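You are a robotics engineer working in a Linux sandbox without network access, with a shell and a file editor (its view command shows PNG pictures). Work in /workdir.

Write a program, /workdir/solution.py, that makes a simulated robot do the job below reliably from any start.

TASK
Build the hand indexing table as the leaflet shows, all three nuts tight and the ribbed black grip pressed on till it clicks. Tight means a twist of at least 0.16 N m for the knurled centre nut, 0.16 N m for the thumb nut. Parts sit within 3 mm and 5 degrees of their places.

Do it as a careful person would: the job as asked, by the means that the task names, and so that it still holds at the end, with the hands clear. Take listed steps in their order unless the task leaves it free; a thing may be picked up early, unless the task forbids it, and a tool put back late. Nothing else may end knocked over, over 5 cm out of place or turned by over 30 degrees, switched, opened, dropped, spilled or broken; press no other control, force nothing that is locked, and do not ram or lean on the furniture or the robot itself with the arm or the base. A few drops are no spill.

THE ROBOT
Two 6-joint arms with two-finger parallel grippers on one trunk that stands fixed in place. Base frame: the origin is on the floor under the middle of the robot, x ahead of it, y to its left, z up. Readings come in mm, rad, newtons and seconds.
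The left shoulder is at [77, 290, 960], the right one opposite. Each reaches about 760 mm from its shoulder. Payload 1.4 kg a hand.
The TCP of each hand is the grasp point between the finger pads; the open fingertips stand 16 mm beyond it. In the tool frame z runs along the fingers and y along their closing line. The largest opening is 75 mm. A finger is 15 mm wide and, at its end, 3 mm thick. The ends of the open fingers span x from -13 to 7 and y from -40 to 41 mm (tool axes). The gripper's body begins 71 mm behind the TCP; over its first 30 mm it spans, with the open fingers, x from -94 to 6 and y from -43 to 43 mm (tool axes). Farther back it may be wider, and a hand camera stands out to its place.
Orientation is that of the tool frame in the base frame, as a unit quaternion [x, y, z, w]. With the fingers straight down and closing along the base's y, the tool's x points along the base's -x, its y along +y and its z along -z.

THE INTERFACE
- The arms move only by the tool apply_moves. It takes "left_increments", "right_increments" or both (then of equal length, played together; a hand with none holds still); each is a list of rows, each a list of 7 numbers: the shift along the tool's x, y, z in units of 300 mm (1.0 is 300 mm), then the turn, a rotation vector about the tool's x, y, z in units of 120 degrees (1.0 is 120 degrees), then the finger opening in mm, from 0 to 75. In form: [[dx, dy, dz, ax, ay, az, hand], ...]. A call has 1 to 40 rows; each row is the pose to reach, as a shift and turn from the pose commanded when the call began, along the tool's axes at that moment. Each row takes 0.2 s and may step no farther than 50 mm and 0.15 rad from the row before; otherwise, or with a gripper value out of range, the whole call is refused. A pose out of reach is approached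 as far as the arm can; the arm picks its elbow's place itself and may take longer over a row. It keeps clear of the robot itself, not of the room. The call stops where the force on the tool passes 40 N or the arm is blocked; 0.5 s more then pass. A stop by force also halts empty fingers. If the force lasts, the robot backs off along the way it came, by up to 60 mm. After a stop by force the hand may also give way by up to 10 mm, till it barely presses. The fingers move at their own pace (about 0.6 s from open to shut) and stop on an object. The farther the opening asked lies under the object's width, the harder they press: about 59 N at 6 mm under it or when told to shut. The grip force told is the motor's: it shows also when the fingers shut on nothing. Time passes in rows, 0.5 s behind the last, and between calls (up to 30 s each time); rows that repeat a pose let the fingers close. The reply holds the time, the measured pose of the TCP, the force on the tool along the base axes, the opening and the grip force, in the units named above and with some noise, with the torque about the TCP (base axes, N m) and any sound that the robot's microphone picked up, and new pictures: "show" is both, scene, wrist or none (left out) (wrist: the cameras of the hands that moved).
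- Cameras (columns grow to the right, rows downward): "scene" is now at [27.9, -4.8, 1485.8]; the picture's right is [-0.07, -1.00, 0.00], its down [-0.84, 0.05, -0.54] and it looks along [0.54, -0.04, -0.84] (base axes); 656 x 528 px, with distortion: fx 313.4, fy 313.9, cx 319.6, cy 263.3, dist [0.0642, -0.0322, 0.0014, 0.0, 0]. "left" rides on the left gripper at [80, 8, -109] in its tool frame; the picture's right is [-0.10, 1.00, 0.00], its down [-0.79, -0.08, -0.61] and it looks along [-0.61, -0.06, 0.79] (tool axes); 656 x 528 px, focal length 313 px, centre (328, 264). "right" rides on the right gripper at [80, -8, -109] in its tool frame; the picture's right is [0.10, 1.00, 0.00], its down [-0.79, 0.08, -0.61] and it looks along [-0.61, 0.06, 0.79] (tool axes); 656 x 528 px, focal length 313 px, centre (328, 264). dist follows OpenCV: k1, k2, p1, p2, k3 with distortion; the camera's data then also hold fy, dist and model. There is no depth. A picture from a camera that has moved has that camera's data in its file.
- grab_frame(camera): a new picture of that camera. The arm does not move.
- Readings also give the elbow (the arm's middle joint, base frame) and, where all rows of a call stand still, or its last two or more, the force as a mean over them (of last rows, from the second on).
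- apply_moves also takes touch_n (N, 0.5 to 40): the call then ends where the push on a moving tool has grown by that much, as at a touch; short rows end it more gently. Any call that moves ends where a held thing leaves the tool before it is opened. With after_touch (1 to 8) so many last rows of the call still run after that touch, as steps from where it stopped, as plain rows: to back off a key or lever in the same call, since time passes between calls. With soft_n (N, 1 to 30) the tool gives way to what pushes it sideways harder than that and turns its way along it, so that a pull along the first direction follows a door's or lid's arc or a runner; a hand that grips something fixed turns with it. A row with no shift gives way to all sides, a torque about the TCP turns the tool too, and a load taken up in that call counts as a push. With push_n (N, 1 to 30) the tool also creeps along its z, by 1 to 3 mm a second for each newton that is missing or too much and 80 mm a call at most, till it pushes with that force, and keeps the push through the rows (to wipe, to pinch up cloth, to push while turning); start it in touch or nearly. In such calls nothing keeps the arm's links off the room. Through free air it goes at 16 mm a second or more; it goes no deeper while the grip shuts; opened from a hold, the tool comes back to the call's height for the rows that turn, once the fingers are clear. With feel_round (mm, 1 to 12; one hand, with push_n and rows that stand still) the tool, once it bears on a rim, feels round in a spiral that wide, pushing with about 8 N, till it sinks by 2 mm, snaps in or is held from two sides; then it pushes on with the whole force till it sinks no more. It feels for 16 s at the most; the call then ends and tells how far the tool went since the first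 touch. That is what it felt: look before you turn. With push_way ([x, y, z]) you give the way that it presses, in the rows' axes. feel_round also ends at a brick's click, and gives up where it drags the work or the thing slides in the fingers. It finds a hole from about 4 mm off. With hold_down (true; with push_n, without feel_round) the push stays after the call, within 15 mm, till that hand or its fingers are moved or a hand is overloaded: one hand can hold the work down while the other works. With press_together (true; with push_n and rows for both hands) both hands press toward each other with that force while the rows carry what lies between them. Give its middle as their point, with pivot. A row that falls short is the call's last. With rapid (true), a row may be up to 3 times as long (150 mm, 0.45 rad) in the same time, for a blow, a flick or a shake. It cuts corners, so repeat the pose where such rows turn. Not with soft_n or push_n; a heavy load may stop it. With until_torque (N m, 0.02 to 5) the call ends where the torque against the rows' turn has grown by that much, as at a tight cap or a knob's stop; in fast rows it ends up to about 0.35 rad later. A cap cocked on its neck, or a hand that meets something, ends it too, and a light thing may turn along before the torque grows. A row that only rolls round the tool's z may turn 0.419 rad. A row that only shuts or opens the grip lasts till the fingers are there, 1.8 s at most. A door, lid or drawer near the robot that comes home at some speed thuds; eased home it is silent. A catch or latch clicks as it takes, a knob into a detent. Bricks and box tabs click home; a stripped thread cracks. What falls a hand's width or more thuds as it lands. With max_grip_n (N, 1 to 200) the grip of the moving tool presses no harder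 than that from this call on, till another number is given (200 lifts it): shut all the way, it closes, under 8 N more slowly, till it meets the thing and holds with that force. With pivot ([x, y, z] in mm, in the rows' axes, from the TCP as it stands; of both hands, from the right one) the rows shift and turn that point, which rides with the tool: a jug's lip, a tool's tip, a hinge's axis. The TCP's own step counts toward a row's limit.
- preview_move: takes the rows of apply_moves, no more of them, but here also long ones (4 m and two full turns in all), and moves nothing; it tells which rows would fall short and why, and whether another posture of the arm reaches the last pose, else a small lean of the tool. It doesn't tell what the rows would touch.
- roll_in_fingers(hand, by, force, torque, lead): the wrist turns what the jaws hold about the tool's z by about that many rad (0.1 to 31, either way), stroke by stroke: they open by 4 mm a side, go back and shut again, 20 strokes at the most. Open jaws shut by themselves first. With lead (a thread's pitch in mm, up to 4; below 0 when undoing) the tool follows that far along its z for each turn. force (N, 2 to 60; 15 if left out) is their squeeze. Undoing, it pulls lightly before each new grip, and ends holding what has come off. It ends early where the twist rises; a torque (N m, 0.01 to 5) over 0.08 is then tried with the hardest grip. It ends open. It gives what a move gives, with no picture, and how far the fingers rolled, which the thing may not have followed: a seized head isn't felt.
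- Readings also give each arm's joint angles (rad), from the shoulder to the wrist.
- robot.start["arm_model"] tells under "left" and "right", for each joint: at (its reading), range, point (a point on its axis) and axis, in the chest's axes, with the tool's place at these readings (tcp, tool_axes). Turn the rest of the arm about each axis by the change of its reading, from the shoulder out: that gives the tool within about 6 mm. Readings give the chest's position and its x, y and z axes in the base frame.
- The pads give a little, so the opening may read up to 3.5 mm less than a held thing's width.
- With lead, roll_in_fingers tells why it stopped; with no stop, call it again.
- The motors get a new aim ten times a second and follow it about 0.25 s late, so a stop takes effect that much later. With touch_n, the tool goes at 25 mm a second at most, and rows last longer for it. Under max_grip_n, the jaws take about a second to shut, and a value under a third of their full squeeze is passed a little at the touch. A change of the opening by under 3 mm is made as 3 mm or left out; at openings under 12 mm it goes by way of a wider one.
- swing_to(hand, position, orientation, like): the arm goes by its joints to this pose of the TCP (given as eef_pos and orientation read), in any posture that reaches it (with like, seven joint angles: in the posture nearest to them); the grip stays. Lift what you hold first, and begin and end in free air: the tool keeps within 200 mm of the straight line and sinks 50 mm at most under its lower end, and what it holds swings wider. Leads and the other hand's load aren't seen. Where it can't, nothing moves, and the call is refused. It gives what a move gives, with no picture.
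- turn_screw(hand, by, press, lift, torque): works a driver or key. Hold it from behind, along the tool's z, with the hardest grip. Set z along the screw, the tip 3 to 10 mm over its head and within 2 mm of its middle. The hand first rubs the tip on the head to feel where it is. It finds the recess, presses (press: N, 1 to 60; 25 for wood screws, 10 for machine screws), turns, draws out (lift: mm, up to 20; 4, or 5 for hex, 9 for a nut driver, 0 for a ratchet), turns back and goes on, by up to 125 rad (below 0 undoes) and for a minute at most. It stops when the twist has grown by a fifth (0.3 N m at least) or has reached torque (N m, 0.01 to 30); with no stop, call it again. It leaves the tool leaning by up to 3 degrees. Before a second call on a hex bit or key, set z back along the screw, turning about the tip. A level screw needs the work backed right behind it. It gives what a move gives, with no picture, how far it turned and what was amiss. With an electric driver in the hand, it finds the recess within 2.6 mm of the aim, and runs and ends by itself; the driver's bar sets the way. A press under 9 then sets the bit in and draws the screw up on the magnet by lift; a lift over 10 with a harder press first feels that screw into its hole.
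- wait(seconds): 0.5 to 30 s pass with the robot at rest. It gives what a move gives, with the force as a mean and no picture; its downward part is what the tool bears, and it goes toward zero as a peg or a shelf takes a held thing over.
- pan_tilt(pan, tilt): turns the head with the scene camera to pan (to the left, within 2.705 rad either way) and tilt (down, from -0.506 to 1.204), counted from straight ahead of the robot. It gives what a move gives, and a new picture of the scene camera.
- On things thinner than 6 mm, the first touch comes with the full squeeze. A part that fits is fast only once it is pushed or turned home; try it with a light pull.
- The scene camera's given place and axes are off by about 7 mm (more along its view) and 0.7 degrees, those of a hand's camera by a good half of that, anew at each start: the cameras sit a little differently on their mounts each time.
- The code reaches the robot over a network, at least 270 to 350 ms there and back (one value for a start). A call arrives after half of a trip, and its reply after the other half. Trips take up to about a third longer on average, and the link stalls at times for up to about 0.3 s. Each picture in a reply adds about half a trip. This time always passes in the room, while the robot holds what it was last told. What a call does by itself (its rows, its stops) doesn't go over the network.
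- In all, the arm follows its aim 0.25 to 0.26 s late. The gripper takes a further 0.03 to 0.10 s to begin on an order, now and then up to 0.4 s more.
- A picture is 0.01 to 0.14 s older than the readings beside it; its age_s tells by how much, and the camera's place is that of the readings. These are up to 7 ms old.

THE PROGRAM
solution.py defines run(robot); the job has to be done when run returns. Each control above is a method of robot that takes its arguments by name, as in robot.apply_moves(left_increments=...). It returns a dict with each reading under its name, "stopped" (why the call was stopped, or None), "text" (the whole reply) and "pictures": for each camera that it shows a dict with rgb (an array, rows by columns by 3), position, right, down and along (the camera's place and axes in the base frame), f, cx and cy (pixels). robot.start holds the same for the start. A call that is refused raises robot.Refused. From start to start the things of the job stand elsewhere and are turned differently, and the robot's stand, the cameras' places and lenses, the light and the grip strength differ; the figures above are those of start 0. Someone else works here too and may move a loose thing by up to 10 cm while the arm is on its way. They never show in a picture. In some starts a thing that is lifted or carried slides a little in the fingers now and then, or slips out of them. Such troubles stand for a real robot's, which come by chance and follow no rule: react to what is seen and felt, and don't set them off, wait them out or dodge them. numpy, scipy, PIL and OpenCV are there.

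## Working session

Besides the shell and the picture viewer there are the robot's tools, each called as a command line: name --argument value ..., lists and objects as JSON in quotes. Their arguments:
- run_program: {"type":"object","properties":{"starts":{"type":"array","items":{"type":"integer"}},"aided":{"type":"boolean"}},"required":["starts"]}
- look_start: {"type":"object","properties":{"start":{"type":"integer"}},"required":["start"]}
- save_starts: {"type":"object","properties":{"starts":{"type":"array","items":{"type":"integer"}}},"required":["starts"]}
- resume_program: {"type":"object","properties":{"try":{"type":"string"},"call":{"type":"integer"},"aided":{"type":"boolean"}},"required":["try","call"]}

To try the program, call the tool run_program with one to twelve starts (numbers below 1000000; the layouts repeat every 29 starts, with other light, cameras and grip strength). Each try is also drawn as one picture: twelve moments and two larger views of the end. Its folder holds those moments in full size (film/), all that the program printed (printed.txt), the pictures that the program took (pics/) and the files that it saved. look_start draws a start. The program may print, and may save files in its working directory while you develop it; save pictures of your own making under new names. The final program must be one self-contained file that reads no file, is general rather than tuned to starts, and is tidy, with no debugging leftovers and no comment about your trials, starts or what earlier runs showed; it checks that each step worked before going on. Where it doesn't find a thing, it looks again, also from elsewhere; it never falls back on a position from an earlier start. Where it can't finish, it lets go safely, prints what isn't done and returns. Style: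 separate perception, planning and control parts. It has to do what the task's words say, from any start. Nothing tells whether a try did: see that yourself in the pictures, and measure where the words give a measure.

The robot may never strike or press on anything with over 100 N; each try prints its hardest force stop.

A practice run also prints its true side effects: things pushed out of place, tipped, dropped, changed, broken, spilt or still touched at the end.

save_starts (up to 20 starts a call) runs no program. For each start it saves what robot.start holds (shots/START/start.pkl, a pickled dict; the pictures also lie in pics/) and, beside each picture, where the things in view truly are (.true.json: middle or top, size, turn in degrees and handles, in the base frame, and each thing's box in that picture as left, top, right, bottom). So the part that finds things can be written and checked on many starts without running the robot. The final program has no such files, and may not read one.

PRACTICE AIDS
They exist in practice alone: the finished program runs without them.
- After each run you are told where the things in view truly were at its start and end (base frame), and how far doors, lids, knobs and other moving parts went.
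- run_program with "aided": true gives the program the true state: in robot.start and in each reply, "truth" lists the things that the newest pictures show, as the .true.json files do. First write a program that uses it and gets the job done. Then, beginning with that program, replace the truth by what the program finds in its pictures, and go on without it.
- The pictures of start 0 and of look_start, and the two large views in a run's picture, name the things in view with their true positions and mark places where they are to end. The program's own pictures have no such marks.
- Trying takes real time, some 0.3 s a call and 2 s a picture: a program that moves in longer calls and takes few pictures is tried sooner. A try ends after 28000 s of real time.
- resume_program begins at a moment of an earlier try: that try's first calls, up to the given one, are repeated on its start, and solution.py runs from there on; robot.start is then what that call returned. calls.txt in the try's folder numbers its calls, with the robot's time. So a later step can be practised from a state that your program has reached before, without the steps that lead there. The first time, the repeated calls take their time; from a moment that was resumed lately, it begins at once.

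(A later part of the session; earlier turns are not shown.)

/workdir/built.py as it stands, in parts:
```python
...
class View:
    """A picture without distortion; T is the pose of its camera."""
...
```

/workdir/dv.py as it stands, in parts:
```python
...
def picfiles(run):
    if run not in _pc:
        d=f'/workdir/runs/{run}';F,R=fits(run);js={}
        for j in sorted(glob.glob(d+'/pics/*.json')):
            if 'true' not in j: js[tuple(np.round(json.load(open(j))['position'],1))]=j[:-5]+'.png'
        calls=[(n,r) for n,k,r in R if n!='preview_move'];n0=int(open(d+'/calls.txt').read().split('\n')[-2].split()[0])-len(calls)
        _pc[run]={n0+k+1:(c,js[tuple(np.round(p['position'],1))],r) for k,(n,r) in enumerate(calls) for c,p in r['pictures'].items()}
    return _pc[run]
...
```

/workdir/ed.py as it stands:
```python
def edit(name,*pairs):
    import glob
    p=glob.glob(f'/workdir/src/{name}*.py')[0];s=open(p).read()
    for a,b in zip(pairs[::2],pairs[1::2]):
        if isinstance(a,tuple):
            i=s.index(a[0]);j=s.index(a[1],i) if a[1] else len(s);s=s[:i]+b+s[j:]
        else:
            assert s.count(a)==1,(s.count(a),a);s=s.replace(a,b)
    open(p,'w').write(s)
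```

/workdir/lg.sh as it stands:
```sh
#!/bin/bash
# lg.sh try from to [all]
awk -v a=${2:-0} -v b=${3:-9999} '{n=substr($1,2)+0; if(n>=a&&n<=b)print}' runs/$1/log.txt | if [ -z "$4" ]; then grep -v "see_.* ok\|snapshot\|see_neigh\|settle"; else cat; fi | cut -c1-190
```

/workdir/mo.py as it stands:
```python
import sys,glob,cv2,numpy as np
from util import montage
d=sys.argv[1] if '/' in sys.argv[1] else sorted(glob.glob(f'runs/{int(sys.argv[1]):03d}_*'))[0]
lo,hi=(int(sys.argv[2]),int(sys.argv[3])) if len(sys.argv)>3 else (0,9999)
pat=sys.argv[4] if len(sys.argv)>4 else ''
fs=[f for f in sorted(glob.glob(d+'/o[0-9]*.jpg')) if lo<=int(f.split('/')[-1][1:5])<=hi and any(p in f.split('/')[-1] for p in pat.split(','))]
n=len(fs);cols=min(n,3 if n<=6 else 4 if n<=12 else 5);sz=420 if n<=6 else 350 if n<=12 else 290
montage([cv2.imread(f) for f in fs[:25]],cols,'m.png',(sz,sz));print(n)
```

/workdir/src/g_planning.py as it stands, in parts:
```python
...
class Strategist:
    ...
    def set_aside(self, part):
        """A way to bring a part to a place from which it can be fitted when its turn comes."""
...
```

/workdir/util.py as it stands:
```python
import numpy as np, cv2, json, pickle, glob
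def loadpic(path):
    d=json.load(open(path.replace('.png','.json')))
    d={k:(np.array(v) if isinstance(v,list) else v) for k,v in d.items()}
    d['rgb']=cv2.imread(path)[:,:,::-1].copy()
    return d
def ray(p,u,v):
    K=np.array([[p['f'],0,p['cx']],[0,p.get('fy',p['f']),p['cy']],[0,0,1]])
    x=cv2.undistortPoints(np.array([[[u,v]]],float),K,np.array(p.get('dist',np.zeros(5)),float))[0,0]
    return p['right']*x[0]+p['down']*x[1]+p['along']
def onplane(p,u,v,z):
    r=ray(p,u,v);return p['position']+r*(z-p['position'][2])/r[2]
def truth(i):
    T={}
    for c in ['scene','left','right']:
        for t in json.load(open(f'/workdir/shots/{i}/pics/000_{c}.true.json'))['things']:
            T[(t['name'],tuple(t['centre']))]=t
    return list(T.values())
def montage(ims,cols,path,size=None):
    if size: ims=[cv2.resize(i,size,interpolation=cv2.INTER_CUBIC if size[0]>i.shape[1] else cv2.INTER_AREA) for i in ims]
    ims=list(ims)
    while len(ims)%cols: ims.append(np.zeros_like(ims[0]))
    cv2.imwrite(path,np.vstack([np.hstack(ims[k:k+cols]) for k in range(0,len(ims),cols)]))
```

```bash
cd /workdir && python3 - <<'E'
from ed import edit
edit('g','plan = self.set_aside(part)\n','plan = self.set_aside(part) if part.kind.seats else None\n')
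E
grep -n "== thumb" runs/030_start62/log.txt | head -3; ./lg.sh 030_start62 225 380 | head -70
```

```text
330:[270] == thumb nut left final lean 30 t 645.1
351:[291] == thumb nut left final lean 20 t 704.0
409:[342] == thumb nut left final lean 5 t 821.3
[225]   travel right 1 off 5.8
[226]   travel left 1 off 1.5
[227] == saddle clamp left final lean 0 t 552.0
[233]    gripped 47.5 42.1 room 6.0
[236]   travel left 2 off 1.3
[243]    feed 0 depth 0.3 aside [ 0.  -0.5  0. ] f 0.50 off 1.2
[247]    seat saddle clamp -0.8437357177485543
[248]   travel left 1 off 1.9
[249] == saddle clamp left final lean 15 t 602.5
[255]    gripped 13.7 45.6 room 6.0
[258]   travel left 3 off 1.0
[264]    feed 0 depth 0.4 aside [-0.5 -0.4  0. ] f 0.50 off 0.7
[268]    seat saddle clamp 0.011662733430804817
[269]   travel left 1 off 3.4
[270] see_around left hand grip+ NO sup [0.57 0.57] n 476 d [-1.   -2.18 -0.29 -0.1   0.04  0.23] cam moved [0.08 0.06 0.22] 0.3s
[270] == thumb nut left final lean 30 t 645.1
[275]    gripped 23.1 41.9 room 6.0
[278] apply_moves {'stopped': 'stopped in row 7 (left hand): the held thing left the tool; the commanded pose is now the measured one'}
[278] TROUBLE the left arm stopped: stopped in row 7 (left hand): the held thing left the tool; the commanded pose is now the measured one
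[282]   travel left 1 off 1.4
[283]   travel right 1 off 2.7
[284] see_part right thumb nut NO sup [0.02] n 138 d [ 8.53 -2.15  0.06  0.    0.03  2.25] cam moved [0. 0. 0.] 0.2s
[285]   travel right 1 off 3.5
[287]   travel right 1 off 2.5
[289]   travel right 1 off 3.6
[290]   travel left 1 off 5.3
[291] see_around left hand grip+ NO sup [0.55 0.56] n 462 d [-2.52 -2.15 -0.38 -0.2   0.07 -0.16] cam moved [0.06 0.05 0.13] 0.2s
[291] == thumb nut left final lean 20 t 704.0
[295]    gripped 23.7 42.2 room 6.0
[298]   travel left 2 off 2.2
[304]    feed 0 depth -6.6 aside [-0.4 -0.5  0. ] f 0.50 off -6.2
[304]    first stroke 27 7
[307]    pull 9.684764620724877
[307] MISS it doesn't catch its thread
[310]   travel left 2 off 1.5
[316]    feed 0 depth -5.8 aside [0.3 0.2 0. ] f 0.50 off -6.1
[316]    first stroke 27 7
[319]    pull 8.68782672453051
[319] MISS it doesn't catch its thread
[322]   travel left 2 off 2.4
[327]    feed 0 depth -7.0 aside [-0.6 -0.5  0. ] f 0.50 off -6.4
[327]    first stroke 27 7
[330]    pull 7.389265761124193
[330] MISS it doesn't catch its thread
[330] TROUBLE it doesn't catch its thread
[334]   travel left 2 off 4.7
[341]   travel left 1 off 5.2
[342] == thumb nut left final lean 5 t 821.3
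[347]    gripped 23.7 41.9 room 6.0
[350]   travel left 1 off 1.8
[356]    feed 0 depth -6.1 aside [1.1 0.6 0. ] f 0.50 off -7.8
[356]    first stroke 27 7
[359]    pull 6.718115084926239
[359] MISS it doesn't catch its thread
[362]   travel left 1 off 2.2
[368]    feed 0 depth -5.8 aside [ 0.6 -0.1  0. ] f 0.50 off -6.4
[368]    first stroke 27 7
[371]    pull 8.92676933299174
[371] MISS it doesn't catch its thread
[374]   travel left 1 off 2.2
[380]    feed 0 depth -6.3 aside [ 0.2 -0.4  0. ] f 0.50 off -6.3
[380]    first stroke 27 7
```

```bash
cd /workdir && export OMP_NUM_THREADS=1 OPENBLAS_NUM_THREADS=1; python3 mo.py runs/030_start62 269 305 part,load; grep "^\[27[6-9]\]\|^\[28[0-9]\]" runs/030_start62/log.txt | grep -v base | cut -c1-170 | head -20
```

```text
11
[277] see_load left thumb nut ok sup [0.73 0.72] n 97 d [ 0.41 -0.01  0.28  0.45  0.48  0.01] cam moved [0. 0. 0.] 0.1s
[278] apply_moves {'stopped': 'stopped in row 7 (left hand): the held thing left the tool; the commanded pose is now the measured one'}
[278] TROUBLE the left arm stopped: stopped in row 7 (left hand): the held thing left the tool; the commanded pose is now the measured one
[282]   travel left 1 off 1.4
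[283]   travel right 1 off 2.7
[284] see_part right thumb nut NO sup [0.02] n 138 d [ 8.53 -2.15  0.06  0.    0.03  2.25] cam moved [0. 0. 0.] 0.2s
[285]   travel right 1 off 3.5
[287]   travel right 1 off 2.5
[288] see_part right thumb nut ok sup [0.61 0.61] n 136 d [-0.22  1.18 -0.94  0.15 -0.25  1.56] cam moved [ 0.04 -0.    0.27] 0.2s
[288] snapshot thumb nut
[289]   travel right 1 off 3.6
```

View /workdir/m.png

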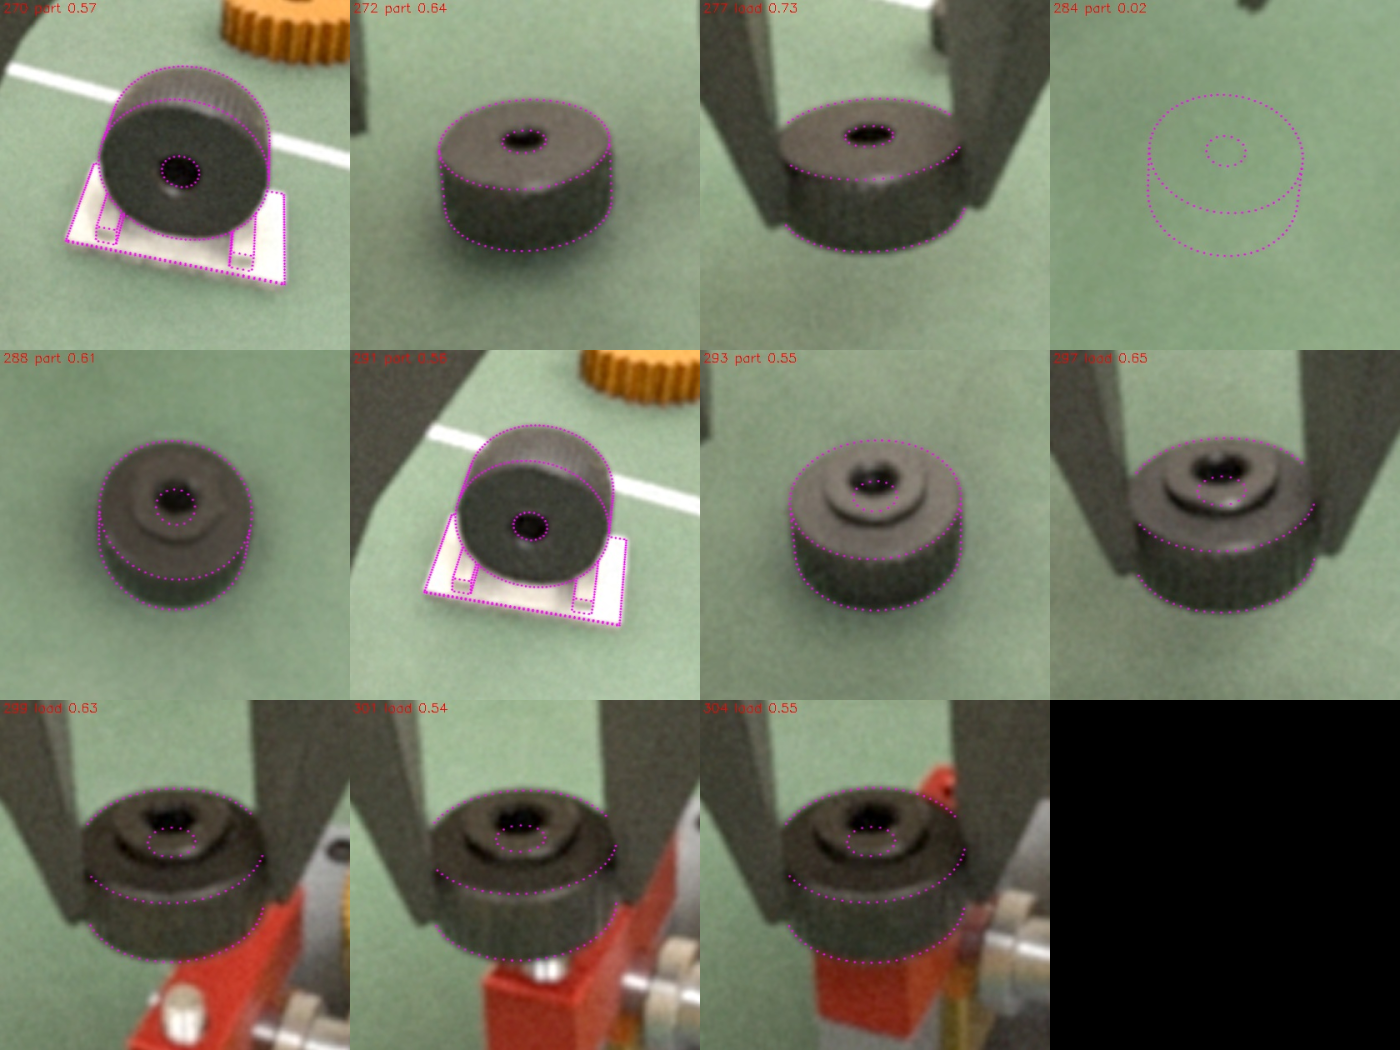

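```bash
cd /workdir && export OMP_NUM_THREADS=1 OPENBLAS_NUM_THREADS=1; for r in 64 70; do echo $r; grep -B4 TROUBLE runs/030_start$r/log.txt | grep -v "see_base" | cut -c1-165; done; grep -h "DRAG\|touch\|dragged" runs/030_*/log.txt; grep -h " NO " runs/030_*/log.txt | grep -v see_base| cut -c1-70 | head -20; grep -h travel runs/030_*/log.txt | awk '{print $6}' | sort -n | tail -8 | tr '\n' ' '
```

```text
64
[47] == half shell right DRAG lean 35 t 132.4
[48]   settle r err [-0.3 -0.5 -1.4] extra weight 0.31 w 0.0
[49] see_part right half shell NO sup [0.01 0.02] n 235 d [-2.82  5.79 -0.   -0.01 -0.01 -0.55] cam moved [0. 0. 0.] 0.2s
[49] TROUBLE it doesn't lie as it did a moment ago
70
[141] see_around left saddle clamp NO sup [0.75 0.75] n 234 d [-0.07 -0.81  0.58 -0.55  0.37 -4.61] cam moved [ 0.02 -0.04 -0.01] 0.2s
[141] == worm shaft left final lean 48 t 342.5
[142]   settle l err [2.7 1.1 1.8] extra weight -0.33 w 24.2
[143] see_part left worm shaft+ NO sup [0.52] n 523 d [ 2.69  0.79 -0.58  0.33 -0.05  0.74] cam moved [0. 0. 0.] 0.3s
[143] TROUBLE it doesn't lie as it did a moment ago
--
[199] see_part right saddle clamp ok sup [0.65 0.65] n 227 d [-1.91  1.9  -0.38 -0.28  0.44 -0.26] cam moved [0.18 0.27 0.46] 0.3s
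[201]    touch [ 2.9 -0.2  0.3] by [-107.  -12.    0.]
[207] see_part right saddle clamp ok sup [0.06 0.69 0.15] n 234 d [-4.98 -0.08 -2.64 -0.07  0.17 -2.31] cam moved [-0.88 -0.25  1.51] 0.5s
[207]    dragged [-30.   -4.9   0. ] turned 4
[207] TROUBLE the fingertips slide over it
--
[312]    turn 0.0 lag [-0.  -0.3  0.2 -0.   0.4 -0.5] w 23.2 35.2
[315]    turn 0.09 lag [ 0.1 -0.4  0.1  0.3  0.3 -1.6] w 23.2 28.0
[318] apply_moves {'stopped': 'stopped in row 14 (left hand): the held thing left the tool; the commanded pose is now the measured one'}
[318]    turn inf lag [0. 0. 0. 0. 0. 0.] w 0.0 6.8
[318] TROUBLE the fingers closed to 0.0 mm instead of 24
[56] == thrust bearing left DRAG lean 30 t 156.2
[60]    touch [-0.4 -0.4 -2.6] by [24.  1.  0.]
[66]    dragged [21.1 -0.9  0. ] turned 0
[729] == thumb nut right DRAG lean 5 t 1803.5
[733]    touch [-0.1  0.1  1.2] by [-10.   8.   0.]
[739]    dragged [-9.9  9.1  0. ] turned 4
[47] == half shell right DRAG lean 35 t 132.4
[55] == half shell right DRAG lean 30 t 151.6
[59]    touch [ 1.9  0.6 -0.3] by [-70.  29.   0.]
[65]    dragged [-68.4  35.4   0. ] turned 6
[68] == half shell left DRAG lean 38 t 191.5
[72]    touch [3.1 0.4 2.9] by [ 6. 92.  0.]
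[78]    dragged [12.6 93.   0. ] turned 0
[46] == half shell left DRAG lean 15 t 129.8
[50]    touch [ 1.3 -0.9 -0.2] by [-4. 36.  0.]
[56]    dragged [-2.8 29.3  0. ] turned 2
[63] == centre nut right DRAG lean 25 t 189.6
[67]    touch [ 0.2  0.8 -0.9] by [10. -8.  0.]
[73]    dragged [12.1 -8.2  0. ] turned 1
[197] == saddle clamp right DRAG lean 60 t 475.8
[201]    touch [ 2.9 -0.2  0.3] by [-107.  -12.    0.]
[207]    dragged [-30.   -4.9   0. ] turned 4
[209] == saddle clamp right DRAG lean 45 t 507.3
[213]    touch [2.9 0.6 2.4] by [-106.  -18.    0.]
[219]    dragged [-96.  -20.6   0. ] turned 1
[31] see_part right half shell NO sup [0.45 0.27 0.38 0.44 0.17 0.19] 
[31] see_around right thumb nut NO sup [0.68 0.68] n 138 d [  1.58   1
[33] see_around right thumb nut NO sup [0.7 0.7] n 57 d [ 0.27  0.56 -
[37] see_around right thumb nut NO sup [0.7  0.69] n 138 d [-1.07  0.6
[37] see_part right centre nut NO sup [0.17 0.17] n 164 d [-0.21 -1.73
[37] see_part right centre nut NO sup [0.17 0.16] n 164 d [-0.21 -1.73
[44] see_around left thrust bearing NO sup [0.57 0.57] n 271 d [ 0.4  
[46] see_around left face plate NO sup [0.37 0.38 0.39 0.45 0.45 0.38 
[46] see_part left sample gear NO sup [0.11 0.12] n 233 d [-4.06 -5.31
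[46] see_part left sample gear NO sup [0.11 0.12] n 233 d [-2.61 -4.35
[56] see_around left saddle clamp NO sup [0.52 0.52] n 236 d [-0.31 -1
[138] see_part left half shell NO sup [0.2  0.18 0.18 0.18] n 120 d [1
[138] see_around left saddle clamp NO sup [0.5 0.5] n 225 d [ 0.5  -0.
[170] see_around right saddle clamp NO sup [0.51 0.15] n 154 d [ 3.8  
[173] see_part left thumb nut NO sup [0.02] n 138 d [12.6   7.09  0.19
[173] see_around left thumb nut NO sup [0.02 0.67 0.66] n 138 d [ 0.32
[270] see_around left hand grip+ NO sup [0.57 0.57] n 476 d [-1.   -2.
[284] see_part right thumb nut NO sup [0.02] n 138 d [ 8.53 -2.15  0.0
[291] see_around left hand grip+ NO sup [0.55 0.56] n 462 d [-2.52 -2.
[626] see_seated right thumb nut NO sup [0.08 0.07 0.1 ] n 138 d [-3.6
6.8 7.1 7.2 7.3 8.3 8.7 9.1 9.7 
```

```bash
cd /workdir && export OMP_NUM_THREADS=1 OPENBLAS_NUM_THREADS=1; cat > t2.py <<'E'
from dv import *
ims=[]
for run,n in (('030_start70',143),('030_start70',141),('030_start62',31),('030_start62',37),('030_start62',270),('030_start62',46)):
    side,f,_=picfiles(run)[n];v=View(util.loadpic(f));c=v.colours
    pal=np.array([[60,160,60],[255,255,255],[0,0,0],[0,0,0],[200,0,200],[0,0,255],[0,220,220],[0,0,0]])
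    ims+=[v.rgb[:,:,::-1].copy(),np.clip(c@pal,0,255).astype(np.uint8)]
montage(ims,4,'m.png',(400,322))
E
python3 t2.py
```

```text
(no output)
```

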